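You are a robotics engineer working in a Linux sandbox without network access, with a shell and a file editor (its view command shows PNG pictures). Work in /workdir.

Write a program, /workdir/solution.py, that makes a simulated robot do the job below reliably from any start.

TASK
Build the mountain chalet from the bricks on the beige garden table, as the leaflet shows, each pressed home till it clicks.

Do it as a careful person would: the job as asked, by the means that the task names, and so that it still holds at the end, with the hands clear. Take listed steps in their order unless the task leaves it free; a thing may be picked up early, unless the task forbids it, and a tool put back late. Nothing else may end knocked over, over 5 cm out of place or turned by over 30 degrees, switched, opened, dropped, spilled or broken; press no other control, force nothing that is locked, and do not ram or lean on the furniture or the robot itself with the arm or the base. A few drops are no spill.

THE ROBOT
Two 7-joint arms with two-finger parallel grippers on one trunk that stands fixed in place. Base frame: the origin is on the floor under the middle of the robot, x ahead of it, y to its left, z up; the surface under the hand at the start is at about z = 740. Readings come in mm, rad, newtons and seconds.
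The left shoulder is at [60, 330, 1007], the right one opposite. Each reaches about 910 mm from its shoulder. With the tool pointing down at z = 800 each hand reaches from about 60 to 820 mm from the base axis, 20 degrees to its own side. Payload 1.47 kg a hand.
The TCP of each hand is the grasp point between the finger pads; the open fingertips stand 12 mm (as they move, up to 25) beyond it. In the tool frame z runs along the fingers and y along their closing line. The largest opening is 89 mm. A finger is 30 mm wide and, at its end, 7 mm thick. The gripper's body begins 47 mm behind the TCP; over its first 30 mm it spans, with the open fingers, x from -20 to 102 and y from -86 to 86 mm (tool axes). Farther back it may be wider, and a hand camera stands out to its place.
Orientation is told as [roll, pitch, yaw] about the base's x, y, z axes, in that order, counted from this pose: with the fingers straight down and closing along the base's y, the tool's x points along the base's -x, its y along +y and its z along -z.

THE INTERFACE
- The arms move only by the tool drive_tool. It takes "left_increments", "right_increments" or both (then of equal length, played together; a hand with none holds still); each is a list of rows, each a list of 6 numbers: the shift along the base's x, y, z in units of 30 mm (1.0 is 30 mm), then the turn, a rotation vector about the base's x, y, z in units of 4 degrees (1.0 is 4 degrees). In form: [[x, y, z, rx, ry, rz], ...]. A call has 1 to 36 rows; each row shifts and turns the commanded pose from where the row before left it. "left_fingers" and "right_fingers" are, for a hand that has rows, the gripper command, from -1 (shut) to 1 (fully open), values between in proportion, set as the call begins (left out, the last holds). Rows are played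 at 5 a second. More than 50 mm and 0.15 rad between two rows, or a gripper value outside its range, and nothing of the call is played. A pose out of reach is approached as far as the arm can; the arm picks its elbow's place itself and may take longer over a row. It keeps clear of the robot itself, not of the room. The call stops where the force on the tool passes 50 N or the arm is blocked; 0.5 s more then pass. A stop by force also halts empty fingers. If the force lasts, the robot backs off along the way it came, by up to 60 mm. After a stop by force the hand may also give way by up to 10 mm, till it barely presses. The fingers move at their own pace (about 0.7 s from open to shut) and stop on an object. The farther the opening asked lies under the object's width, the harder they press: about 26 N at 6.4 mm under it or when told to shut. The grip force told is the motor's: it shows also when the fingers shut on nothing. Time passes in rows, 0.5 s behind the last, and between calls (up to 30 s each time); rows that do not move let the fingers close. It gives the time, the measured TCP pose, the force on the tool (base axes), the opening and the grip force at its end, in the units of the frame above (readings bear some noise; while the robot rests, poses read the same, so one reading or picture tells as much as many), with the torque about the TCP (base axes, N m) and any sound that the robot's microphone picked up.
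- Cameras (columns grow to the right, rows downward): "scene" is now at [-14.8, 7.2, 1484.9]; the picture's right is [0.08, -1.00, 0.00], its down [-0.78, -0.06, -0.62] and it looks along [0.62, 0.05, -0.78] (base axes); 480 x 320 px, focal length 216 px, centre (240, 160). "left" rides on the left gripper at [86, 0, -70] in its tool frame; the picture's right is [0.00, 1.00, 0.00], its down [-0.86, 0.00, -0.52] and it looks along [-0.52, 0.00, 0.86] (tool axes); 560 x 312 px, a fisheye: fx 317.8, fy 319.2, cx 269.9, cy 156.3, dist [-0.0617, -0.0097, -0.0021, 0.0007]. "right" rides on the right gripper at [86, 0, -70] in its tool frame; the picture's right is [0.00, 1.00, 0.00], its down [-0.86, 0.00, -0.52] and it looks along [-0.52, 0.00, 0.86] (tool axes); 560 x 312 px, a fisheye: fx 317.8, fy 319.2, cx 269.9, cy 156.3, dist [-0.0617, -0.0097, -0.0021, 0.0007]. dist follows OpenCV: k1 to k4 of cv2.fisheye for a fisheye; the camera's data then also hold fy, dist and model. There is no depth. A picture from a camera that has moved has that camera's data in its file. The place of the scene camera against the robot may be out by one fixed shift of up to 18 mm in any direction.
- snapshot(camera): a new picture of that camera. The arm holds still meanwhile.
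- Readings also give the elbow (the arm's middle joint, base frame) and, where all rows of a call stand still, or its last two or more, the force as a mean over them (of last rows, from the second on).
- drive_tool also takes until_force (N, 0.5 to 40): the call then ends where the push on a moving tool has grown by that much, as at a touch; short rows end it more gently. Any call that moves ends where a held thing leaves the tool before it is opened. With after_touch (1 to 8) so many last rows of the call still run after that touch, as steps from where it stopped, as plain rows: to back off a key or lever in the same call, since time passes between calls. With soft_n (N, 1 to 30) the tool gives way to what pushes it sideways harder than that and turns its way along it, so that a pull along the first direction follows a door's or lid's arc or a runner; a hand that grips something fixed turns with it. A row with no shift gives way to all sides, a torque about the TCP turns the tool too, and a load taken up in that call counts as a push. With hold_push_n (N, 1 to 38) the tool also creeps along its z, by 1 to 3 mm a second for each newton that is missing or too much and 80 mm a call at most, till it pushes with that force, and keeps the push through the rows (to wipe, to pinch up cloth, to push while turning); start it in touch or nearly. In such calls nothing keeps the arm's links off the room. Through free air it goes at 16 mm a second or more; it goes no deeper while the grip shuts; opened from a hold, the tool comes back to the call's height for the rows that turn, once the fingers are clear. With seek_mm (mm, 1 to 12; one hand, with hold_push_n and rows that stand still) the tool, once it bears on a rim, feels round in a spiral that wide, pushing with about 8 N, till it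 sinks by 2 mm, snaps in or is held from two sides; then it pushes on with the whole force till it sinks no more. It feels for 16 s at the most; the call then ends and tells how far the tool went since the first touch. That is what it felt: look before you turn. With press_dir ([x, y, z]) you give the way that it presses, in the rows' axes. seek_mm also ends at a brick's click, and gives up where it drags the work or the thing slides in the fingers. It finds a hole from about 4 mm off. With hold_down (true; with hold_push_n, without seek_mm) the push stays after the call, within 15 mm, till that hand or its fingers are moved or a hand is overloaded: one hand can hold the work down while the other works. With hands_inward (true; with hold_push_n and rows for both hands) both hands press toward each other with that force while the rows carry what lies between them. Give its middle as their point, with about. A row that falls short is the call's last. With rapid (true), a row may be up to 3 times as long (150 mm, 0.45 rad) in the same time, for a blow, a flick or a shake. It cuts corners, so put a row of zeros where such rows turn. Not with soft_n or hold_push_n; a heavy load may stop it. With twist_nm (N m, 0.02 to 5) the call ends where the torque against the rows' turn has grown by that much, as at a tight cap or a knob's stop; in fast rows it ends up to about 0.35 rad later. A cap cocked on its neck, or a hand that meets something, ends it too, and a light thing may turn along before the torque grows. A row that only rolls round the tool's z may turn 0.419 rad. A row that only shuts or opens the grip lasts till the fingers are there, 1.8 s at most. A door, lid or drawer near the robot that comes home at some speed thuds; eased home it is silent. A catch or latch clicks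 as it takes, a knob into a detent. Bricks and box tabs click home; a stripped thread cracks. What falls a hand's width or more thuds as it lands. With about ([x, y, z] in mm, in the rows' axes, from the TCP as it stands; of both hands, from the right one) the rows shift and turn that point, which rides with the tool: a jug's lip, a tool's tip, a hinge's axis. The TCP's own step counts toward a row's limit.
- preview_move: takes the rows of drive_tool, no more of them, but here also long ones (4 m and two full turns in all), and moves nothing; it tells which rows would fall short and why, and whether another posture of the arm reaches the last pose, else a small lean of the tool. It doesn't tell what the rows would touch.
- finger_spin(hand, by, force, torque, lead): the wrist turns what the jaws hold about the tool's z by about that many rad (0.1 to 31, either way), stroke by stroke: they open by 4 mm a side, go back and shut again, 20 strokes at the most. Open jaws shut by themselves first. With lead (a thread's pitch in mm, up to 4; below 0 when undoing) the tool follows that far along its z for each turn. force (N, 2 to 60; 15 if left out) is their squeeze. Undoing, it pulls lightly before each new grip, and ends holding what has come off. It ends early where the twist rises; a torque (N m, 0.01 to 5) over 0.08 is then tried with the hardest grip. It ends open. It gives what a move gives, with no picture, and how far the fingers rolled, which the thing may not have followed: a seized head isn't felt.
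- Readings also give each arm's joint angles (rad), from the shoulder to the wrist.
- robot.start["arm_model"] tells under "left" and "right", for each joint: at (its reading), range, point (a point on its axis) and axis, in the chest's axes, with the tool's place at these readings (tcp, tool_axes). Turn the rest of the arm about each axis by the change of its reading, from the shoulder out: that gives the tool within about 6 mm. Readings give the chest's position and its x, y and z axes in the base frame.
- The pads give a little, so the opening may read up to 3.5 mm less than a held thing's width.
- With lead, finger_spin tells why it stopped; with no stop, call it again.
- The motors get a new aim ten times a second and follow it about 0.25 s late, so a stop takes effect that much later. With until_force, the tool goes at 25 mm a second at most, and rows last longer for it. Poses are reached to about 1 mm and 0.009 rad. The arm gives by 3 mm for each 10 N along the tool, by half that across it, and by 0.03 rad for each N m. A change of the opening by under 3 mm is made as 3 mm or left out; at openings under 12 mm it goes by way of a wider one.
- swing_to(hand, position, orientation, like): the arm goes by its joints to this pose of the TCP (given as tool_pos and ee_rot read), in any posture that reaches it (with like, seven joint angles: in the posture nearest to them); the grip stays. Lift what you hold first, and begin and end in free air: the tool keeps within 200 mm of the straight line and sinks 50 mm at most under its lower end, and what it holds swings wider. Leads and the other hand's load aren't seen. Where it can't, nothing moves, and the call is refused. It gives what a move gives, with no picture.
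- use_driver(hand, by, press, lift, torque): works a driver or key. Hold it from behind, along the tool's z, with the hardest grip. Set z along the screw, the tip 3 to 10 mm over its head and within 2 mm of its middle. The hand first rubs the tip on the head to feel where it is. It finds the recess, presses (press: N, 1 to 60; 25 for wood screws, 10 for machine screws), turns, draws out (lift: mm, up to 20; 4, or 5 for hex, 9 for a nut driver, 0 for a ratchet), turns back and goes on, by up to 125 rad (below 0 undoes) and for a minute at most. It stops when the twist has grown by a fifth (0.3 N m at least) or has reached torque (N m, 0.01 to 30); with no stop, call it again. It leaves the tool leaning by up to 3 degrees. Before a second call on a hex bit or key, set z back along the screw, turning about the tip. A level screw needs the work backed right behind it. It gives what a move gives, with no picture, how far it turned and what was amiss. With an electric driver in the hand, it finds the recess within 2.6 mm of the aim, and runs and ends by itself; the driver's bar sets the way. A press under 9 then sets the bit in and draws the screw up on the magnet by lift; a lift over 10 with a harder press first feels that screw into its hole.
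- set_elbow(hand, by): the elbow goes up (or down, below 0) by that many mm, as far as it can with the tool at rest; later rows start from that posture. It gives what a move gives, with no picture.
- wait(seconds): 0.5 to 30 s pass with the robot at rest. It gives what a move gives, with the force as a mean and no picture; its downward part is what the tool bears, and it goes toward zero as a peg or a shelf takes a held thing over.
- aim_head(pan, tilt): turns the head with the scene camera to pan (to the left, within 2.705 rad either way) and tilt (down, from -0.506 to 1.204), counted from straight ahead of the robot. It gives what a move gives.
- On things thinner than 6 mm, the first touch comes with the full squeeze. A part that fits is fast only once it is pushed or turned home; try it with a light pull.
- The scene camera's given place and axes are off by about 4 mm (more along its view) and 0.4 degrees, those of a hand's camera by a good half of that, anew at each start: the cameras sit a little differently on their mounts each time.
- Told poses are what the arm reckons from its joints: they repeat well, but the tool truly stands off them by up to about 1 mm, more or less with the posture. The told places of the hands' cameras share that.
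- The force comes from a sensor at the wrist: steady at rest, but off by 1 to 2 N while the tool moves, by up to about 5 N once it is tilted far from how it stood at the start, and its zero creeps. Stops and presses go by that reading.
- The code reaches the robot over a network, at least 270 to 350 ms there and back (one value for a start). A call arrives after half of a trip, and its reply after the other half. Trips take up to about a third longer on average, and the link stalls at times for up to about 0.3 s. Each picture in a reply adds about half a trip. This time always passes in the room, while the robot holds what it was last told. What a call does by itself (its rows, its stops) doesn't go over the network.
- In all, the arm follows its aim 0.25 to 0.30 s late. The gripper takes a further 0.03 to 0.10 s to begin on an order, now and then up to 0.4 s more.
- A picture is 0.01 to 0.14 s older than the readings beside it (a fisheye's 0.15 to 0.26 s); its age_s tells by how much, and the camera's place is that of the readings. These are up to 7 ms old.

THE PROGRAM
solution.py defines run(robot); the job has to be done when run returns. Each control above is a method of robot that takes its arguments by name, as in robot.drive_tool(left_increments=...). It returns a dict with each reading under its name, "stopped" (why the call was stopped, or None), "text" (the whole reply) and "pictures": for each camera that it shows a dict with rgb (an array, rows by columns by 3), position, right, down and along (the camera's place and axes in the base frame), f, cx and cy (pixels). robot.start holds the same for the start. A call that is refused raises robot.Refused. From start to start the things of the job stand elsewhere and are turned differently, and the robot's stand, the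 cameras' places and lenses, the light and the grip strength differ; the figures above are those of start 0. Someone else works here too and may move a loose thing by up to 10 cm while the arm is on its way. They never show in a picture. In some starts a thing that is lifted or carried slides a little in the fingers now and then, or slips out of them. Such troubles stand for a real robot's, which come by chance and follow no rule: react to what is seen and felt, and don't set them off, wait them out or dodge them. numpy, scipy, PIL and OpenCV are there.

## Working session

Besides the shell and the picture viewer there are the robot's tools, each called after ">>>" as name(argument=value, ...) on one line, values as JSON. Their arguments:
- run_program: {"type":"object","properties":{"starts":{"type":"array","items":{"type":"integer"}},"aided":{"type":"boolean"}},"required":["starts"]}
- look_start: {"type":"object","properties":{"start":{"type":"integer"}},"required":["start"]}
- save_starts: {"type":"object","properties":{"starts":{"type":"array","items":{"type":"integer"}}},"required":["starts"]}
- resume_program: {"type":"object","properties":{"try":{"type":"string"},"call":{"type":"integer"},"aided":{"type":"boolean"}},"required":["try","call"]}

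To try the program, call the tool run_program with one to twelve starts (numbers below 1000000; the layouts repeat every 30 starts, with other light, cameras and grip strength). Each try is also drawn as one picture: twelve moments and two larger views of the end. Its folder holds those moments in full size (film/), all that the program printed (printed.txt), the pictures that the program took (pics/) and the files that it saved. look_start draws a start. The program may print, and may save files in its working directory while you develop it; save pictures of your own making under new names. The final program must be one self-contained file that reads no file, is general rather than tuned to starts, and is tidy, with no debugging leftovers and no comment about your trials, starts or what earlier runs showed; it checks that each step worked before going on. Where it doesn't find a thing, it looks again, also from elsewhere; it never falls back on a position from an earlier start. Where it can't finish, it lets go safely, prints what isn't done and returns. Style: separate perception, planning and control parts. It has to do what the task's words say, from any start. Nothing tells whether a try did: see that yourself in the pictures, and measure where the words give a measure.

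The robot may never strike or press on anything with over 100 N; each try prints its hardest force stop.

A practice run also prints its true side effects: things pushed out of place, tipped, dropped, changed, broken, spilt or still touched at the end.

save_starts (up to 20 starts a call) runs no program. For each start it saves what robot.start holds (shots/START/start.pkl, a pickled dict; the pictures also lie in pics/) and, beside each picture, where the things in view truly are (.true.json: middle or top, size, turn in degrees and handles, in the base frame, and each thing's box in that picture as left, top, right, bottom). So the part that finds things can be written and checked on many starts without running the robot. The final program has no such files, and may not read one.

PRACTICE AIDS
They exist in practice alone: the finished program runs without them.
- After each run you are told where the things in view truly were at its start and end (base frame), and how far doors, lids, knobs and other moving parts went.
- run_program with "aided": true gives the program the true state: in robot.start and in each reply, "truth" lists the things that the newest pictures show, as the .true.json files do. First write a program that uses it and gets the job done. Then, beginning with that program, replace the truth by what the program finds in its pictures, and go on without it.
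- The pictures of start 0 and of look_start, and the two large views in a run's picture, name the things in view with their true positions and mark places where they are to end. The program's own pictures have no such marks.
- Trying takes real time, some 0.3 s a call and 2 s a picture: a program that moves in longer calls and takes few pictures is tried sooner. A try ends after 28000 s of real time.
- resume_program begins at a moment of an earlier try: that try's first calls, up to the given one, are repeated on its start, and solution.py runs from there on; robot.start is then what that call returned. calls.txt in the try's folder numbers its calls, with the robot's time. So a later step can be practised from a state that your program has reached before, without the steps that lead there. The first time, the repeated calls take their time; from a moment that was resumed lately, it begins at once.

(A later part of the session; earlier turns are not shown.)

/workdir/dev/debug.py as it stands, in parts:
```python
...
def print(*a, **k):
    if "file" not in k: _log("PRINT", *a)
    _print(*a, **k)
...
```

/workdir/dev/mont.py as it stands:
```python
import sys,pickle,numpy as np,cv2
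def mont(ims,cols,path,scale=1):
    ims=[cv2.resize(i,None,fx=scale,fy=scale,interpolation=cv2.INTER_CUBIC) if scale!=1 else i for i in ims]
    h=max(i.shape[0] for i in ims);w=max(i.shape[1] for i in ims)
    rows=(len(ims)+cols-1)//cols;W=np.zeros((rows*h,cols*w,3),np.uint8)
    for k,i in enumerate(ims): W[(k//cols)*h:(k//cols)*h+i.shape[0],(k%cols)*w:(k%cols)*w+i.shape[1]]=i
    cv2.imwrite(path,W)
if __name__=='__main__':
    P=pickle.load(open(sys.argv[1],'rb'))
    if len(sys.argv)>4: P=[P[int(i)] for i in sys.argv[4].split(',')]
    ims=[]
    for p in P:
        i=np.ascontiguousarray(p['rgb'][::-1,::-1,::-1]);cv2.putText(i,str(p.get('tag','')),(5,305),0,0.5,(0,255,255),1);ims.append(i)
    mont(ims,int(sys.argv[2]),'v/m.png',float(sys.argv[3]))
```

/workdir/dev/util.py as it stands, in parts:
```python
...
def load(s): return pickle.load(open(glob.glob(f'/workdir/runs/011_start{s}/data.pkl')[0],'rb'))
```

```bash
cd /workdir && cut -c1-200 runs/012_start0/log.txt | head -150
```

```text
    t2 n6 d[0. 0. 0.] -> l [ 539.4  315.5 1016.7] h42 tw-136 ln0 st479 F[-0.4  0.   0. ] op88.8 q7=-114  
    t6 n15 d[-239.4  164.5  -16.7] -> l [299.  479.8 999.9] h85 tw-127 ln0 st317 F[ 0.6 -0.3  0.3] op88.8 q7=-87  
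    t8 n6 d[0. 0. 0.] -> r [ 440.  -143.7 1034.7] h-42 tw112 ln0 st443 F[0.1 0.  0. ] op88.8 q7=-103  
    t12 n16 d[-140.  -336.3  -34.7] -> r [ 299.3 -479.2  999.7] h-85 tw127 ln0 st316 F[-0.1  0.2  0. ] op88.8 q7=-89  
  PIC 0 scene
    t17 n18 d[ 111.  -369.8   30.1] -> l [ 410.4  108.6 1030.8] h-0 tw-148 ln14 st383 F[-0.2  0.   0.2] op88.8 q7=-122  
  PIC 1 left
    t20 n10 d[-20.4 261.4  -0.8] -> l [ 389.5  370.7 1029.4] h35 tw-152 ln14 st320 F[-0.4 -0.1  0.3] op88.8 q7=-112  
  PIC 2 left
    t25 n14 d[-89.5 109.3 -29.4] -> l [ 300.3  479.9 1000.5] h85 tw-127 ln0 st317 F[ 0.4 -0.2  0.1] op88.8 q7=-88  
    t29 n18 d[110.7 369.2  30.3] -> r [ 411.  -109.7 1029.1] h0 tw148 ln14 st380 F[ 0.2 -0.1 -0.3] op88.8 q7=-124  
  PIC 3 right
    t33 n10 d[ -21.  -260.3    0.9] -> r [ 389.  -370.7 1030.2] h-35 tw152 ln14 st322 F[ 0.   0.2 -0.3] op88.8 q7=-114  
  PIC 4 right
  search [ 605.7 -113.4  740. ] y96.5 sup0.49 agr0.97 shown1.00 0.3s
  observe 0.9s n14 lostFalse new: ['red[635, 108] m1.38 d493', 'red[630, 329] m1.57 d509', 'red[727, -268] m1.47 d651', 'red[546, 49] m1.57 d409', 'red[474, 288] m1.43 d409', 'yellow[457, -149] m1.56 
  observe 0.5s n15 lostFalse new: ['red[630, 329] m1.53 d459', 'red[812, 320] m1.43 d601', 'white[679, 194] m1.47 d1271', 'grey[582, 400] m1.35 d501', 'white[557, 476] m1.35 d510']
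  observe 0.7s n16 lostFalse new: ['red[718, -263] m1.46 d544', 'red[542, 48] m1.61 d430', 'blue[450, -311] m1.53 d407', 'yellow[454, -147] m1.64 d393', 'brown[448, 41] m1.47 d385', 'brown[440, -239] 
  observe 0.3s n16 lostFalse new: ['red[719, -267] m1.51 d528', 'blue[449, -312] m1.56 d430', 'small[610, -266] m1.48 d449']
== calibrate
  route r [ 624.1 -121.4  835. ] h-23 tw136 ln0 st531 n3 0.0s
    t40 n14 d[ 235.1  249.3 -195.2] -> r [ 625.8 -121.3  835.5] h-23 tw137 ln0 st532 F[0.5 0.1 0.2] op88.8 q7=-114  
  PIC 5 right
  track [ 603.6 -112.3  736.8] y-83.4 tilt0.26 sup0.88 agr0.72 shown0.91 moved[-2.1   1.1  -3.21  0.15] 0.0s
  route r [ 604.2 -132.3  835. ] h-88 tw72 ln0 st509 n3 0.0s
    t44 n13 d[-21.6 -11.   -0.5] -> r [ 602.7 -132.   835.5] h-88 tw72 ln0 st507 F[-0.2  0.   0.1] op88.8 q7=-50  
  PIC 6 right
  track [ 602.2 -111.8  736.8] y-83.4 tilt0.23 sup0.89 agr1.00 shown0.81 moved[-1.41  0.57 -3.21 -0.03] 0.0s
  route r [588.8 -96.9 835. ] h-228 tw-72 ln0 st507 n3 0.0s
    t50 n23 d[-13.9  35.1  -0.5] -> r [589.4 -96.1 835.6] h-228 tw-72 ln0 st508 F[-0.3  0.3 -0.1] op88.8 q7=95  
  PIC 7 right
  track [ 604.1 -109.4  736.6] y-83.4 tilt0.17 sup0.90 agr0.97 shown0.87 moved[ 1.87  2.39 -3.37 -0.02] 0.0s
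  route r [611.9 -91.  835. ] h67 tw-136 ln0 st531 n3 0.0s
    t54 n13 d[22.5  5.1 -0.6] -> r [611.3 -90.9 834.4] h67 tw-136 ln0 st531 F[ 0.1  0.1 -0.1] op88.8 q7=156  
  PIC 8 right
  track [ 605.  -110.7  736.6] y-83.4 tilt0.17 sup0.90 agr1.00 shown0.88 moved[ 0.93 -1.35 -3.38  0.01] 0.0s
  calib n4 [ 1.27  1.42 -3.07  0.04 -0.18 -0.03] [[-1.5, -0.1, 0.1, 0.1], [-1.5, -0.3, 0.1, 0.0], [-1.4, -0.1, -0.1, 0.0], [-1.5, -0.2, -0.1, 0.0]]
== calibrate
  route r [ 300. -480. 1000.] h-85 tw127 ln0 st317 n3 0.0s
    t64 n37 d[-311.3 -389.1  165.6] -> r [ 298.4 -478.3 1000.9] h-85 tw127 ln0 st317 F[-0.2  0.1 -0.3] op88.8 q7=-67  
  route l [ 615.5 -102.7  835. ] h6 tw-136 ln0 st633 n3 0.0s
    t70 n23 d[ 315.2 -582.6 -165.5] -> l [ 616.3 -102.4  834.3] h6 tw-136 ln0 st633 F[0.1 0.1 0. ] op88.8 q7=-139  
  PIC 9 left
  track [ 605.2 -111.3  740.7] y-83.5 tilt0.06 sup0.79 agr0.97 shown1.00 moved[ 1.69 -0.4   0.74 -0.11] 0.0s
  route l [611.7 -92.4 835. ] h71 tw-72 ln0 st623 n3 0.0s
    t74 n13 d[-4.6 10.   0.7] -> l [611.7 -92.1 834.9] h71 tw-71 ln0 st623 F[-0.1 -0.2  0.2] op88.8 q7=-78  
  PIC 10 left
  track [ 604.9 -110.1  740.6] y-83.5 tilt0.15 sup0.82 agr0.98 shown0.89 moved[-0.3   1.17  0.59 -0.  ] 0.0s
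  route l [ 587.7 -120.4  835. ] h-149 tw72 ln0 st622 n3 0.0s
    t80 n23 d[-24.  -28.3   0.1] -> l [ 588.  -120.   834.9] h-149 tw71 ln0 st621 F[ 0.2 -0.4  0.1] op88.8 q7=58  
  PIC 11 left
  track [ 602.4 -111.2  740.7] y-83.5 tilt0.11 sup0.82 agr0.64 shown0.93 moved[-2.42 -1.07  0.66 -0.04] 0.1s
  search [ 602.4 -111.2  740.7] y96.5 sup0.82 agr0.62 shown0.94 0.3s
  search [ 602.4 -111.2  740.6] y96.5 sup0.82 agr0.62 shown0.94 0.3s
  observe 0.6s n16 lostTrue new: ['red[543, 51] m1.48 d367', 'yellow[453, -146] m1.53 d436', 'small[613, -267] m1.47 d372']
== search
  route l [ 300.  480. 1000.] h85 tw-127 ln0 st317 n3 0.0s
    t89 n28 d[-288.   600.   165.1] -> l [ 299.8  480.3 1000.2] h85 tw-127 ln0 st317 F[ 0.  -0.4  0.5] op88.8 q7=-81  
  route r [ 607.  -126.3  890. ] h-18 tw141 ln0 st524 n3 0.0s
    t93 n18 d[ 308.6  352.  -110.9] -> r [ 607.5 -126.6  889.7] h-18 tw141 ln0 st524 F[-0.4 -0.1 -0.1] op88.8 q7=-104  
  PIC 12 right
  search [ 603.3 -111.   740.2] y96.7 sup0.79 agr0.96 shown0.98 0.3s
  observe 0.7s n16 lostFalse new: ['red[632, 110] m1.74 d318', 'small[615, -266] m1.60 d286']
  route r [ 300. -480. 1000.] h-85 tw127 ln0 st317 n3 0.0s
    t99 n18 d[-307.5 -353.4  110.3] -> r [ 300.2 -480.4 1001.2] h-85 tw127 ln0 st318 F[-0.1 -0.3 -0.1] op88.8 q7=-68  
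  route l [ 597.7 -124.4  835. ] h-84 tw136 ln0 st632 n3 0.0s
    t108 n37 d[ 297.9 -604.7 -165.2] -> l [ 598.8 -124.8  833.3] h-84 tw136 ln0 st632 F[-0.1 -0.3  0.3] op88.8 q7=125  
  PIC 13 left
  track [ 603.4 -112.3  740.7] y-83.5 tilt0.03 sup0.80 agr0.97 shown0.91 moved[ 0.1  -1.26  0.75 -0.2 ] 0.0s
  route l [ 593.7 -129.7  835. ] h-119 tw102 ln0 st633 n3 0.0s
    t111 n9 d[-5.1 -4.9  1.7] -> l [ 594.  -129.8  835.4] h-119 tw101 ln0 st633 F[ 0.  -0.2  0.1] op88.8 q7=92  
  PIC 14 left
  track [ 602.9 -111.9  740.6] y-83.5 tilt0.16 sup0.83 agr0.97 shown0.87 moved[-0.46  0.39  0.55  0.04] 0.0s
  calib n4 [ 1.42  0.48  0.75 -0.01 -0.08 -0.01] [[1.0, 1.0, 0.1, 0.0], [1.1, 0.8, -0.1, 0.0], [0.8, 0.8, 0.1, -0.0], [1.0, 0.8, -0.1, 0.0]]
  observe 0.6s n15 lostFalse new: ['red[634, 109] m1.39 d480', 'red[628, 329] m1.57 d508', 'red[726, -268] m1.45 d651', 'red[545, 50] m1.57 d408', 'red[472, 288] m1.41 d408', 'red[810, 322] m1.44 d244
  observe 0.5s n15 lostFalse new: ['red[628, 329] m1.53 d458', 'red[810, 320] m1.44 d600', 'brown[692, 303] m1.30 d685', 'grey[581, 400] m1.36 d492', 'white[555, 475] m1.37 d483']
  observe 0.6s n16 lostFalse new: ['red[722, -264] m1.50 d551', 'red[543, 51] m1.63 d434', 'blue[450, -311] m1.54 d411', 'yellow[454, -146] m1.66 d397', 'brown[448, 43] m1.51 d388', 'brown[441, -239] 
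  observe 0.2s n16 lostFalse new: ['red[723, -264] m1.56 d534', 'blue[450, -310] m1.62 d434', 'small[613, -264] m1.53 d454']
MOVE brown brick [ 440.6 -239.   740. ] y73.8 grip r [ 440.6 -239.   770.7] h-106 tw60 ln0 st315 op62 slop0.0 -> seat 0 r [ 611.9 -110.2  777.1] h-83 tw75 ln0 st518 0.1s
  route l [ 300.  480. 1000.] h85 tw-127 ln0 st317 n3 0.0s
    t121 n32 d[-294.   609.8  164.6] -> l [ 300.8  478.7 1000.3] h85 tw-127 ln0 st316 F[ 0.3 -0.4 -0.2] op88.8 q7=-82  
  route r [ 440.6 -239.   850.7] h-106 tw60 ln0 st328 n3 0.0s
    t125 n12 d[ 140.4  241.4 -150.5] -> r [ 440.4 -238.9  850. ] h-107 tw60 ln0 st329 F[-0.2 -0.1 -0.1] op88.8 q7=-13  
  PIC 15 right
  observe 0.2s n16 lostFalse new: ['blue[451, -311] m1.55 d233', 'brown[441, -239] m1.76 d194', 'small[615, -266] m1.59 d253']
MOVE brown brick [ 440.7 -239.5  740. ] y73.7 grip r [ 440.7 -239.5  770.7] h-106 tw60 ln0 st316 op62 slop0.0 -> seat 0 r [ 611.9 -110.2  777.1] h-83 tw75 ln0 st518 0.1s
== pick
  route r [ 440.7 -239.5  802.7] h-106 tw60 ln0 st318 n3 0.0s
    t127 n5 d[  0.3  -0.6 -47.3] -> r [ 440.7 -239.4  803.2] h-106 tw60 ln0 st318 F[0.  0.1 0. ] op62.0 q7=-12  
    t130 n8 d[  0.   -0.1 -32.5] -> r [ 440.7 -239.6  771.1] h-106 tw60 ln0 st315 F[ 0.   0.5 -0.2] op62.0 q7=-10 6.0 
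    t132 n3 d[0. 0. 0.] -> r [ 440.8 -239.7  771.1] h-106 tw60 ln0 st315 F[-0.1  0.  -0.2] op47.5 q7=-10  
== fill
  route r [ 611.9 -110.2  809.1] h-83 tw75 ln0 st520 n3 0.0s
    t135 n12 d[171.1 129.5  38. ] -> r [ 611.7 -109.8  808.5] h-83 tw75 ln0 st521 F[-0.2 -0.3 -0.3] op47.5 q7=-39  
  PIC 16 right
  held d[ 0.53 -0.18  0.59 -0.   -0.15 -0.03] sup0.73 0.0s
  track [ 603.4 -110.9  740.1] y-83.3 tilt0.12 sup0.88 agr0.95 shown0.86 moved[-0.53  0.24  0.1   0.22] 0.0s
  MEAS seat0 err uvz[-0.4  -0.06 30.74] rot[-0.06 -0.13 -0.19]
    t138 n8 d[  0.1  -0.4 -23.7] -> r [ 612.1 -110.2  785.1] h-83 tw75 ln0 st520 F[ 0.  -0.2 -0.2] op47.5 q7=-39  
  PIC 17 right
  held d[ 0.05 -0.05 -0.15  0.02 -0.15 -0.01] sup0.85 0.0s
  track [ 603.8 -111.2  740.3] y-83.4 tilt0.14 sup0.83 agr0.95 shown0.78 moved[ 0.35 -0.34  0.29 -0.09] 0.0s
  MEAS seat0 err uvz[-0.15  0.02  7.51] rot[-0.08 -0.29 -0.14]
    t140 n2 d[-0.  -0.2 -2.2] -> r [ 612.4 -110.4  783.4] h-83 tw75 ln1 st519 F[-0.1  0.  -0.3] op47.5 q7=-39  
    t141 n2 d[-0.3  0.  -0.5] -> r [ 612.1 -110.3  783.2] h-83 tw75 ln0 st517 F[-0.1  0.2  0. ] op47.5 q7=-38  
    t143 n2 d[-0.  -0.1 -0.3] -> r [ 612.4 -110.3  782.2] h-83 tw75 ln0 st519 F[-0.3  0.2 -0.2] op47.5 q7=-39  
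    t144 n2 d[-0.3 -0.1  0.7] -> r [ 611.2 -110.3  783.2] h-83 tw75 ln1 st518 F[-0.6  0.  -0.6] op47.5 q7=-39  
    t145 n2 d[ 0.   0.  -1.5] -> r [ 611.6 -110.5  781.5] h-83 tw75 ln1 st517 F[ 0.2 -0.3  0.6] op47.5 q7=-39  
    t146 n2 d[-0.4  0.2 -1.5] -> r [ 611.3 -110.6  781. ] h-83 tw75 ln1 st518 F[-0.3 -0.6  1.9] op47.5 q7=-39  
    t148 n2 d[-0.9 -0.  -3.5] -> r [ 611.4 -110.7  781. ] h-83 tw75 ln1 st517 F[-0.1 -1.5  6.6] op47.5 q7=-38  
    t149 n2 d[-1.   0.1 -3.5] -> r [ 611.3 -110.7  780.7] h-83 tw75 ln1 st516 F[-0.6 -2.7 12.5] op47.5 q7=-38  
    t150 n2 d[-0.9  0.1 -3.5] -> r [ 611.  -110.6  777.9] h-84 tw75 ln1 st515 F[ 0.5 -3.6 12.6] op47.5 q7=-38  ['heard: click']
    t152 n3 d[ 3.  -0.6  8.2] -> r [ 610.9 -110.6  778.1] h-84 tw75 ln1 st517 F[-0.1  0.   0.6] op47.5 q7=-38  
  PRESS click=True z-lowest 1.5
    t153 n3 d[0. 0. 0.] -> r [ 611.2 -110.7  777.4] h-84 tw75 ln1 st519 F[ 0.   0.  -0.1] op57.5 q7=-39  
    t156 n7 d[ 0.3 -0.3 32. ] -> r [ 611.5 -111.4  809.6] h-84 tw75 ln1 st521 F[ 0.   0.  -0.1] op57.5 q7=-39  
  PIC 18 right
  track [ 602.5 -110.6  740.4] y-83.4 tilt0.16 sup0.84 agr0.93 shown0.93 moved[-1.25  0.62  0.43 -0.03] 0.1s
MOVE grey brick [524.8 154.4 740. ] y47.5 grip r [523.8 153.3 770.7] h-133 tw1 ln0 st594 op62 slop0.0 -> seat 1 r [606.6 -76.4 777.1] h-263 tw-108 ln0 st527 0.1s
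  route r [523.8 153.3 850.7] h-133 tw1 ln0 st601 n3 0.0s
    t160 n11 d[-87.7 264.7  41.1] -> r [549.6  75.  838.4] h-117 tw23 ln0 st564 F[-0.3  0.1 -0.4] op88.5 q7=10  ['right hand out of reach, approached as far as the arm can: row 7 (row 7: joint 1 at it
PRINT grey brick: the right arm did not get there: out of reach
== recover
    t161 n3 d[0. 0. 0.] -> r [549.3  75.3 838.9] h-117 tw23 ln0 st564 F[-0.3 -0.2 -0.4] op88.5 q7=10  
    t163 n7 d[-0.1 -0.1 32. ] -> r [550.2  74.1 850.6] h-117 tw23 ln0 st566 F[-0.2 -0.2 -0.4] op88.5 q7=9  ['right hand out of reach, approached as far as the arm can: row 3 (row 3: joint 1 at its end
PRINT the right arm did not get there: out of reach
MOVE grey brick [524.8 154.4 740. ] y47.5 grip l [523.8 153.3 770.7] h-133 tw68 ln0 st420 op62 slop0.0 -> seat 1 l [606.6 -76.4 777.1] h-263 tw-47 ln0 st605 0.1s
  route r [ 300. -480. 1000.] h-85 tw127 ln0 st317 n3 0.0s
    t168 n20 d[-250.2 -554.1  149.4] -> r [ 300.3 -480.4  999.9] h-85 tw127 ln0 st318 F[-0.2  0.   0. ] op88.5 q7=-57  
  route l [523.8 153.3 850.7] h-133 tw68 ln0 st430 n3 0.0s
    t174 n27 d[ 223.  -325.4 -149.6] -> l [523.5 152.  851.6] h-133 tw68 ln0 st430 F[ 0.  -0.2 -0.1] op88.8 q7=59  
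  PIC 19 left
  observe 0.4s n15 lostFalse new: ['red[633, 109] m1.58 d209', 'red[472, 289] m1.56 d342', 'brown[449, 43] m1.47 d278', 'grey[524, 155] m1.69 d192']
MOVE grey brick [524.4 155.1 740. ] y48.5 grip l [523.4 154.  770.7] h-131 tw69 ln0 st420 op62 slop0.0 -> seat 1 l [606.6 -76.4 777.1] h-263 tw-47 ln0 st605 0.1s
== pick
  route l [523.4 154.  802.7] h-131 tw69 ln0 st422 n3 0.0s
    t177 n5 d[ -0.1   2.  -48.9] -> l [523.8 154.6 803.4] h-132 tw69 ln0 st422 F[ 0.  -0.1 -0.1] op62.0 q7=55  
    t180 n8 d[ -0.4  -0.6 -32.7] -> l [522.8 154.4 769.7] h-131 tw70 ln0 st420 F[ 0.  -0.5  0.4] op62.0 q7=53 6.0 
    t182 n3 d[0. 0. 0.] -> l [523.3 154.2 770.6] h-131 tw70 ln0 st419 F[-0.6 -0.1  4. ] op47.5 q7=53  
== fill
  route l [606.2 -72.9 809.1] h-263 tw-47 ln0 st605 n3 0.0s
    t188 n26 d[  82.9 -227.1   38.5] -> l [605.1 -74.  808.3] h-264 tw-47 ln0 st604 F[ 0.2  0.  -0.2] op47.5 q7=-48  
  PIC 20 left
  held d[ 1.42 -0.01 -0.55 -0.01 -0.02  0.02] sup0.82 0.0s
  track [ 602.9 -110.9  740. ] y-83.5 tilt0.19 sup0.83 agr0.88 shown0.68 moved[ 0.37 -0.37  0.03 -0.15] 0.0s
  MEAS seat1 err uvz[-1.74 -2.12 31.43] rot[ 0.14 -0.11  0.08]
    t192 n12 d[  2.3  -1.5 -24.4] -> l [607.5 -75.3 783.7] h-264 tw-47 ln0 st605 F[ 0.   0.1 -0.1] op47.5 q7=-48  
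  PIC 21 left
  held d[-0.41 -0.    0.24 -0.   -0.31  0.  ] sup0.85 0.0s
  track [ 602.8 -110.8  740.1] y-83.6 tilt0.19 sup0.89 agr0.86 shown0.67 moved[-0.16  0.1   0.13 -0.05] 0.1s
```

View /workdir/runs/012_start0/film.png

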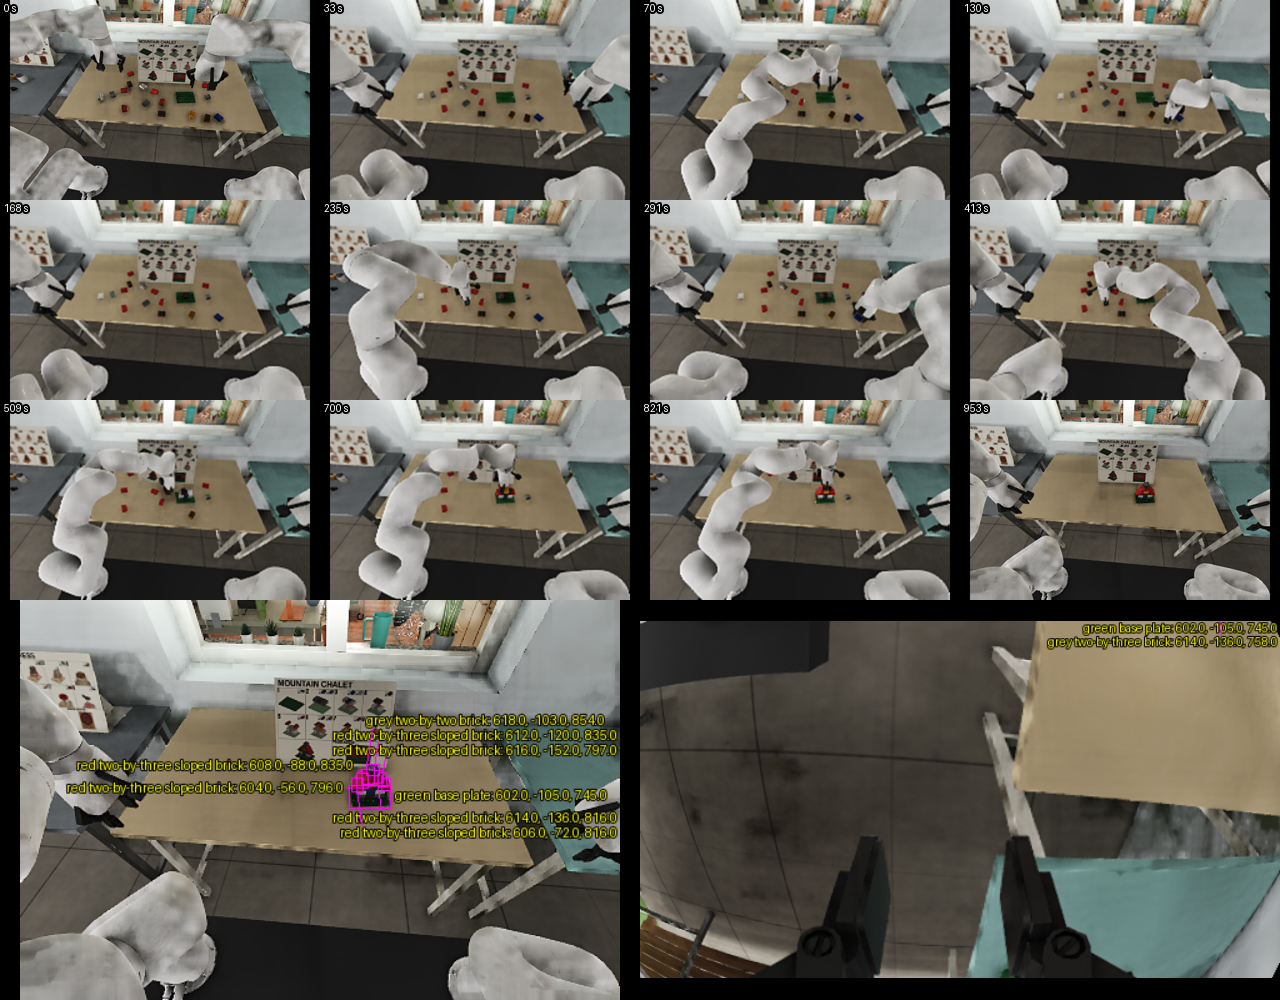

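```bash
cd /workdir && ls -la --time-style=full-iso runs/012_start0 | cut -c24-; ls -la --time-style=full-iso runs/012_start0/pics/*.png | awk 'NR%8==1{print $7,$9}'; ls -la --time-style=full-iso solution.py; uptime; ps aux --sort=-%cpu | head -5 | cut -c1-150
```

```text
nt     4096 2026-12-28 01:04:31.171573356 +0000 .
nt     4096 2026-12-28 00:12:32.751459380 +0000 ..
nt    10474 1970-01-01 00:00:00.000000000 +0000 calls.txt
nt 45531959 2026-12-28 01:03:39.063571452 +0000 data.pkl
nt     4096 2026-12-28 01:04:30.971573349 +0000 film
nt  1548256 1970-01-01 00:00:00.000000000 +0000 film.png
nt    74028 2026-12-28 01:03:39.063571452 +0000 log.txt
nt     4096 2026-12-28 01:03:28.994746024 +0000 pics
nt      287 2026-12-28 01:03:39.063571452 +0000 printed.txt
nt    86733 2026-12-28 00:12:32.758681490 +0000 solution.py
00:00:00.000000000 runs/012_start0/pics/000_left.png
00:00:00.000000000 runs/012_start0/pics/022_right.png
00:00:00.000000000 runs/012_start0/pics/050_left.png
00:00:00.000000000 runs/012_start0/pics/096_left.png
00:00:00.000000000 runs/012_start0/pics/158_right.png
00:00:00.000000000 runs/012_start0/pics/217_right.png
00:00:00.000000000 runs/012_start0/pics/268_left.png
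00:00:00.000000000 runs/012_start0/pics/326_right.png
00:00:00.000000000 runs/012_start0/pics/375_right.png
00:00:00.000000000 runs/012_start0/pics/423_right.png
00:00:00.000000000 runs/012_start0/pics/481_right.png
-rw-r--r-- 1 agent agent 86733 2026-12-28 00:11:05.283045094 +0000 solution.py
 01:13:11 up  3:58,  0 users,  load average: 0.00, 0.00, 0.00
USER       PID %CPU %MEM    VSZ   RSS TTY      STAT START   TIME COMMAND
root         1  0.2  0.3  65096 13280 ?        S<Ll Dec27   0:33 /process_api --firecracker-init --addr 0.0.0.0:2024 --max-ws-buffer-size 32768 --bloc
root      3095  0.0  0.0      0     0 ?        I    01:12   0:00 [kdamond.0]
root      2968  0.0  0.0      0     0 ?        I    00:59   0:00 [kworker/0:1-mm_percpu_wq]
```

```bash
cd /workdir && grep -E "MEAS|MOVE|click|PRINT|held|track" runs/012_start0/log.txt | sed -n 14,400p | awk '/MOVE/{if($0~/stage/)print substr($0,1,170);next} /held/{h=$0;next} /track/{t=$0;next} /MEAS/{match(h,/d\[.*sup[0-9.]*/);a=substr(h,RSTART,RLENGTH);match(t,/sup.*shown[0-9.]*/);print $0,a,substr(t,RSTART,RLENGTH);next} /heard/{match($0,/F\[.*\] op/);print "      click",substr($0,RSTART,RLENGTH)}' | sed 's/  */ /g' | cut -c1-170
```

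```text
 MEAS seat0 err uvz[-0.4 -0.06 30.74] rot[-0.06 -0.13 -0.19] 
 MEAS seat0 err uvz[-0.15 0.02 7.51] rot[-0.08 -0.29 -0.14] d[ 0.05 -0.05 -0.15 0.02 -0.15 -0.01] sup0.85 sup0.83 agr0.95 shown0.78
 click F[ 0.5 -3.6 12.6] op
 MEAS seat1 err uvz[-1.74 -2.12 31.43] rot[ 0.14 -0.11 0.08] d[ 1.42 -0.01 -0.55 -0.01 -0.02 0.02] sup0.82 sup0.83 agr0.88 shown0.68
 MEAS seat1 err uvz[-0.54 -0.02 6.59] rot[0.13 0.2 0.11] d[-0.41 -0. 0.24 -0. -0.31 0. ] sup0.85 sup0.89 agr0.86 shown0.67
 click F[ 2. -1.3 22.3] op
MOVE grey brick [581.1 400.2 740. ] y122.4 grip l [581.1 400.2 770.7] h-238 tw-65 ln0 st450 op62 slop0 -> stage l [540. 160. 770.7] h-238 tw-38 ln0 st433 0.1s
MOVE grey brick [580.5 401.4 740. ] y120.5 grip l [580.5 401.4 770.7] h-239 tw-67 ln0 st450 op62 slop0 -> stage l [540. 160. 770.7] h-239 tw-40 ln0 st433 0.1s
 MEAS seat2 err uvz[ 4.92 -0.36 30.13] rot[-0.1 0.12 -0.5 ] d[-0.25 -0.16 1.48 0. 0.27 -0.02] sup0.78 sup0.85 agr0.97 shown0.61
 MEAS seat2 err uvz[ 0.89 -0.12 6.25] rot[-0.12 -0.49 -0.08] d[-1.03 -0.05 0.78 0.01 -0.61 -0.01] sup0.75 sup0.87 agr0.89 shown0.65
 click F[-3.3 -0.2 13.5] op
 MEAS seat3 err uvz[ 1.42 0.16 32.66] rot[-0.19 0.47 0.15] d[ 0.2 -0.17 0.42 0. 0.45 -0.03] sup0.72 sup0.80 agr0.94 shown0.93
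 MEAS seat3 err uvz[-0.32 0.29 6.96] rot[-0.16 -0.12 0.13] d[-0.01 -0.03 -0.04 0.01 -0.11 -0.02] sup0.71 sup0.81 agr0.94 shown0.84
 click F[-2. -2.3 18.2] op
 MEAS seat4 err uvz[-3.44 0.64 32.03] rot[0.15 0.14 0.5 ] d[ 0.06 0.04 -0.84 0. -0.22 -0.01] sup0.86 sup0.79 agr0.97 shown0.64
 MEAS seat4 err uvz[-0.23 -0.04 7.37] rot[0.17 0.11 0. ] d[ 0.08 0.02 -0.05 -0. 0.02 -0.01] sup0.85 sup0.83 agr0.91 shown0.67
 click F[ 1.8 -0.6 15.2] op
MOVE white brick [555.1 476.3 740. ] y106.3 grip l [555.1 476.3 770.7] h-254 tw-90 ln0 st440 op62 slop0 -> stage l [540. 160. 770.7] h-254 tw-54 ln0 st433 0.1s
MOVE white brick [554.4 476. 740. ] y105.6 grip l [554.4 476. 770.7] h-254 tw-91 ln0 st440 op62 slop0 -> stage l [540. 160. 770.7] h-254 tw-55 ln0 st433 0.1s
 MEAS seat5 err uvz[ 4.35 -0.72 31. ] rot[-0.12 -0.24 0.37] d[-0.62 -0.1 0.9 0.03 0.23 -0.04] sup0.81 sup0.82 agr0.97 shown0.57
 MEAS seat5 err uvz[1.02 0.45 7.25] rot[-0.13 0.09 -0.07] d[-0.25 0. 0.15 0.03 -0.17 -0.03] sup0.78 sup0.87 agr0.97 shown0.60
 click F[-0.9 -1.2 11.6] op
 MEAS seat6 err uvz[-3.31 -0.8 32.2 ] rot[ 0.27 -0.14 0.23] d[-0.2 -0.14 0.65 0.02 0.09 -0.04] sup0.77 sup0.88 agr0.89 shown0.78
 MEAS seat6 err uvz[-0.04 0.57 6.75] rot[-0.19 -0.36 -0.23] d[ 0.07 -0.04 0. 0.02 0.23 -0.03] sup0.75 sup0.86 agr0.90 shown0.80
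 click F[-5.3 -3.2 21.8] op
MOVE brown brick [691.8 303.9 740. ] y119.8 grip l [691.8 303.9 770.7] h-240 tw-58 ln0 st556 op62 slop0 -> stage l [640. 20. 770.7] h-240 tw-32 ln0 st582 0.1s
MOVE brown brick [691.9 304. 740. ] y119.8 grip l [691.9 304. 770.7] h-240 tw-58 ln0 st557 op62 slop0 -> stage l [640. 20. 770.7] h-240 tw-32 ln0 st582 0.1s
 MEAS seat7 err uvz[ 5.27 -0.75 32.67] rot[-0.17 -0.52 0.05] d[-0.94 -0.23 0.25 -0.01 -0.34 -0.01] sup0.75 sup0.80 agr0.81 shown0.78
 MEAS seat7 err uvz[0.67 0.31 6.24] rot[ 0.29 -0.06 0.05] d[-0.53 -0.05 0.31 -0. -0.49 -0.01] sup0.71 sup0.84 agr0.78 shown0.82
 click F[-3.1 -1. 20.4] op
 MEAS seat8 err uvz[-3.78 -0.55 29.86] rot[-0.29 0.69 0.22] d[-0.02 -0.22 1.78 -0.02 -0.47 -0.01] sup0.65 sup0.85 agr0.97 shown0.53
 MEAS seat8 err uvz[-0.34 -0.3 7.13] rot[ 0.19 -0.16 0.02] d[ 0.14 -0.03 -0.07 -0.01 0.09 0.01] sup0.70 sup0.88 agr0.81 shown0.54
 click F[1. 0.5 9.6] op
 MEAS seat9 err uvz[ 5.26 0.19 32.19] rot[ 0.13 -0.92 0.13] d[-0.54 -0.22 0.3 -0.01 -0.67 -0.02] sup0.80 sup0.84 agr0.99 shown0.53
 MEAS seat9 err uvz[0.59 0.15 6.22] rot[-0.3 -0.21 -0.22] d[-0.34 -0.06 0.31 0. -0.08 -0.01] sup0.77 sup0.86 agr0.90 shown0.65
 click F[ 0.2 -0.3 6.7] op
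 MEAS seat10 err uvz[ 0.27 -0.67 31.05] rot[-0.21 -0.27 0.03] d[ 0.1 -0.16 1. 0. -0.22 -0.02] sup0.79 sup0.76 agr0.95 shown0.98
 MEAS seat10 err uvz[-0.28 0.43 7.07] rot[ 0.26 0.27 -0.01] d[-0.06 -0.02 0.11 0.01 0.08 -0.01] sup0.78 sup0.74 agr0.89 shown0.93
 click F[ 0.7 0.3 21.5] op
 MEAS seat11 err uvz[-3.3 -0.98 31.33] rot[-0.12 0.64 0.46] d[ 0.6 -0.04 -0.07 0.02 -0.5 -0.02] sup0.76 sup0.77 agr0.93 shown0.71
 MEAS seat11 err uvz[0.11 0.06 6.99] rot[-0.16 0.35 -0.03] d[ 0.23 -0.03 -0.25 0.01 -0.2 -0. ] sup0.70 sup0.81 agr0.95 shown0.70
 click F[ 0. -0.4 20.4] op
MOVE red sloped brick [471.6 289.2 740. ] y-70.4 grip l [471.6 289.2 770.7] h-70 tw115 ln0 st338 op62 slop0 -> stage l [560. 20. 770.7] h-70 tw141 ln0 st512 0.0s
MOVE red sloped brick [472.2 288.8 740. ] y-69.2 grip l [472.2 288.8 770.7] h-69 tw116 ln0 st338 op62 slop0 -> stage l [560. 20. 770.7] h-69 tw143 ln0 st512 0.0s
 MEAS seat12 err uvz[ 4.74 0.23 31.85] rot[ 0.22 -0.23 -0.19] d[-0.22 -0.16 0.83 -0.04 -0.35 0.01] sup0.74 sup0.77 agr0.84 shown0.67
 MEAS seat12 err uvz[ 0.45 -0.28 6.38] rot[ 0.23 -0.34 -0.18] d[-0.5 -0.02 0.43 -0.03 -0.08 0.01] sup0.73 sup0.84 agr0.95 shown0.64
 click F[-2.4 0.2 21.2] op
 MEAS seat13 err uvz[-3.53 -1.73 32.12] rot[-0.06 0.2 0.26] d[ 0.26 -0.01 -0.48 0.01 -0.18 0. ] sup0.71 sup0.73 agr0.95 shown0.73
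 MEAS seat13 err uvz[-0.04 0.11 6.51] rot[-0.14 -0.21 -0.33] d[ 0.19 0.02 -0.17 0. -0. 0. ] sup0.72 sup0.73 agr0.96 shown0.75
 click F[ 1.3 -1.8 19.3] op
MOVE red sloped brick [808.6 321.6 740. ] y-143.1 grip l [803.9 327.8 771. ] h-233 tw-53 ln34 st598 op46 slop0 -> stage l [635.3 26.2 771. ] h-233 tw-25 ln34 st467 0.1s
MOVE red sloped brick [808.9 321.4 740. ] y-143.4 grip l [804.2 327.6 771. ] h-233 tw-53 ln34 st599 op46 slop0 -> stage l [635.4 26.2 771. ] h-233 tw-26 ln34 st467 0.1s
 MEAS seat14 err uvz[ 5.19 -0.11 31.9 ] rot[-0.07 -0.25 -0.11] d[-0.23 -0.19 0.18 0.01 -0.16 -0.02] sup0.78 sup0.73 agr0.94 shown0.72
 MEAS seat14 err uvz[0.33 0.09 6.79] rot[-0.04 0.38 0.29] d[-0.07 -0.06 0.08 0. 0.14 -0.01] sup0.74 sup0.84 agr0.96 shown0.74
 click F[-0.9 0.3 15. ] op
 MEAS seat15 err uvz[-0.12 -0.16 31.27] rot[ 0.29 0.12 -0.33] d[ 0.19 -0.15 0.85 -0.01 0.23 -0.01] sup0.73 sup0.69 agr0.92 shown1.00
 MEAS seat15 err uvz[ 0.19 -0.17 6.93] rot[0.29 0.23 0.14] d[-0.17 -0.05 0.23 0. 0.11 -0. ] sup0.73 sup0.70 agr0.91 shown0.97
 click F[ 1.8 0.1 10.6] op
```

```bash
cd /workdir && for d in runs/*; do echo $d $(stat -c %y $d/solution.py | cut -c12-19) $(stat -c %y $d/printed.txt | cut -c12-19) $(stat -c %y $d | cut -c12-19) $(tail -1 $d/calls.txt); done; ls -lc --time-style=full-iso runs/012_start0/pics/*.png | awk 'NR%4==1{print substr($7,1,8),$9}' | sed 's/runs.*pics.//' | while read t f; do n=$(echo $f | cut -c1-3 | sed 's/^0*//'); echo $t $f $(sed -n "${n:-1}p" runs/012_start0/calls.txt); done
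```

```text
runs/002_start1 21:20:34
runs/004_start0 21:48:00 21:49:18 21:49:31 21 28.8 s snapshot
runs/005_start0 21:50:57 21:53:02 21:53:17 31 49.6 s snapshot
runs/006_start0 21:56:22 21:57:38 21:57:51 18 31.1 s drive_tool
runs/007_start0 21:59:24 22:02:07 22:02:20 29 44.0 s snapshot
runs/008_start0 22:06:17 22:13:42 22:13:59 70 124.5 s snapshot
runs/009_start0 22:14:37 22:18:18 22:19:17 50 79.8 s drive_tool
runs/010_start0 22:23:37 22:35:31 22:36:12 136 225.5 s snapshot
runs/011_start31 23:15:04 23:19:19 23:19:34 51 118.8 s drive_tool
runs/011_start33 23:14:28 23:18:50 23:19:05 53 117.2 s drive_tool
runs/011_start35 23:14:28 23:18:43 23:18:59 52 114.0 s drive_tool
runs/011_start37 23:15:03 23:19:11 23:19:25 48 115.2 s drive_tool
runs/011_start54 23:14:28 23:18:17 23:18:32 48 101.8 s drive_tool
runs/011_start56 23:14:26 23:18:41 23:18:56 53 111.4 s drive_tool
runs/012_start0 00:12:32 01:03:39 01:04:31 469 952.6 s drive_tool
00:12:33 000_left.png 1 2.0 s drive_tool
00:13:13 009_left.png 9 20.8 s snapshot
00:14:11 022_right.png 22 54.6 s snapshot
00:15:22 035_left.png 35 106.8 s drive_tool
00:16:47 050_left.png 50 140.1 s drive_tool
00:18:06 065_right.png 65 163.2 s drive_tool
00:20:39 096_left.png 96 224.8 s drive_tool
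00:24:03 135_right.png 135 308.2 s drive_tool
00:26:11 158_right.png 158 359.0 s drive_tool
00:29:02 187_left.png 187 420.8 s drive_tool
00:31:58 217_right.png 217 470.0 s drive_tool
00:34:11 241_right.png 241 526.2 s drive_tool
00:36:49 268_left.png 268 577.0 s drive_tool
00:40:19 302_right.png 302 632.1 s drive_tool
00:42:33 326_right.png 326 669.0 s drive_tool
00:45:06 349_right.png 349 710.8 s drive_tool
00:47:53 375_right.png 375 772.7 s snapshot
00:50:40 402_left.png 402 823.4 s drive_tool
00:52:59 423_right.png 423 863.7 s drive_tool
00:55:35 449_left.png 449 917.2 s drive_tool
00:59:18 481_right.png
01:01:50 505_right.pngstat: cannot statx 'runs/002_start1/solution.py': No such file or directory
stat: cannot statx 'runs/002_start1/printed.txt': No such file or directory
tail: cannot open 'runs/002_start1/calls.txt' for reading: No such file or directory
```

```bash
cd /workdir
grep -m2 "joint 1" runs/012_start0/log.txt | cut -c100-600; grep PRESS runs/012_start0/log.txt | awk '{printf "%s ", $4}'; echo; cat dev/kin.py; python - <<'E'
import pickle,numpy as np
D=pickle.load(open('/workdir/runs/012_start0/data.pkl','rb'))
am=D['start']['arm_model']
for s in am:
    print(s, {k:v for k,v in am[s].items() if k!='joints'} if isinstance(am[s],dict) else '')
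    for j in (am[s]['joints'] if 'joints' in am[s] else []): print('  ',j)
import sys;sys.path.insert(0,'dev')
from mont import mont
mont([np.ascontiguousarray(D['pics'][i]['rgb'][::-1,::-1,::-1]) for i in (11,5,25,26,60,83)],2,'v/m.png')
E
```

```text
p88.5 q7=10  ['right hand out of reach, approached as far as the arm can: row 7 (row 7: joint 1 at its end (1 is at the shoulder); short by 31.0 mm and 0.087 rad)']
5 q7=9  ['right hand out of reach, approached as far as the arm can: row 3 (row 3: joint 1 at its end (1 is at the shoulder); short by 8.0 mm and 0.0 rad)']
1.5 0.3 0.1 0.9 1.6 1.3 0.2 0.3 0.8 0.3 0.6 0.7 0.5 1.1 1.3 0.8 
import numpy as np
from scipy.spatial.transform import Rotation as Rot
def rot(ax,a):
    x,y,z=ax;K=np.array([[0,-z,y],[z,0,-x],[-y,x,0]]);return np.eye(3)+np.sin(a)*K+(1-np.cos(a))*K@K
class Kin:
    def __init__(s,start,hand):
        m=start['arm_model'][hand]; s.at=np.array(m['at']); s.rng=np.array(m['range'])
        s.pt=np.array(m['point'])+np.array(start['chest position']); s.ax=np.array(m['axis']); s.ax/=np.linalg.norm(s.ax,axis=1)[:,None]
        s.tcp=np.array(m['tcp'])+np.array(start['chest position']); s.R=np.array(m['tool_axes']).T
    def fk(s,q):
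        R=np.eye(3);t=np.zeros(3);P=[];A=[]
        for i in range(7):
            P.append(R@s.pt[i]+t);A.append(R@s.ax[i])
            r=rot(s.ax[i],q[i]-s.at[i]); t=t+R@(s.pt[i]-r@s.pt[i]);R=R@r
        return R@s.tcp+t,R@s.R,np.array(P),np.array(A)
left {'at': [1.79717, -0.66933, -1.39975, 1.84935, -0.6634, 1.4556, -2.60822], 'range': [[-3.05433, 3.05433], [-2.02458, 2.05949], [-3.05433, 3.05433], [-0.05236, 3.15905], [-3.05433, 3.05433], [-1.65806, 3.10669], [-3.05433, 3.05433]], 'point': [[60.0, 330.0, 0.0], [60.0, 330.0, 0.0], [100.8, 507.2, 229.8], [149.6, 488.7, 235.3], [473.1, 353.7, 256.9], [473.1, 353.7, 256.9], [538.7, 315.2, 160.0]], 'axis': [[0.0, 0.0, -1.0], [0.9745, -0.2244, 0.0], [-0.1392, -0.6047, -0.7842], [0.3392, 0.7149, -0.6115], [-0.8562, 0.5039, 0.1141], [0.5073, 0.8618, 0.0004], [-0.001, 0.0001, 1.0]], 'slides': [False, False, False, False, False, False, False], 'tcp': [538.8, 315.1, 10.2], 'tool_axes': [[-1.0, -0.0015, -0.001], [-0.0015, 1.0, -0.0001], [0.001, -0.0001, -1.0]]}
right {'at': [1.45456, -0.31241, -0.87598, 2.04134, -0.24574, 1.31179, -2.47453], 'range': [[-3.05433, 3.05433], [-2.02458, 2.05949], [-3.05433, 3.05433], [-0.05236, 3.15905], [-3.05433, 3.05433], [-1.65806, 3.10669], [-3.05433, 3.05433]], 'point': [[60.0, -330.0, 0.0], [60.0, -330.0, 0.0], [49.6, -419.5, 278.8], [93.3, -392.4, 289.1], [380.2, -190.4, 274.1], [380.2, -190.4, 274.1], [439.8, -143.3, 177.1]], 'axis': [[0.0, 0.0, 1.0], [-0.9933, 0.116, 0.0], [-0.0356, -0.3053, 0.9516], [-0.5511, 0.8003, 0.2362], [0.7592, 0.5984, -0.2561], [-0.6188, 0.7856, 0.0011], [-0.0006, 0.0009, -1.0]], 'slides': [False, False, False, False, False, False, False], 'tcp': [439.7, -143.1, 27.3], 'tool_axes': [[-1.0, -0.0001, 0.0006], [-0.0001, 1.0, 0.0009], [-0.0006, 0.0009, -1.0]]}
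```

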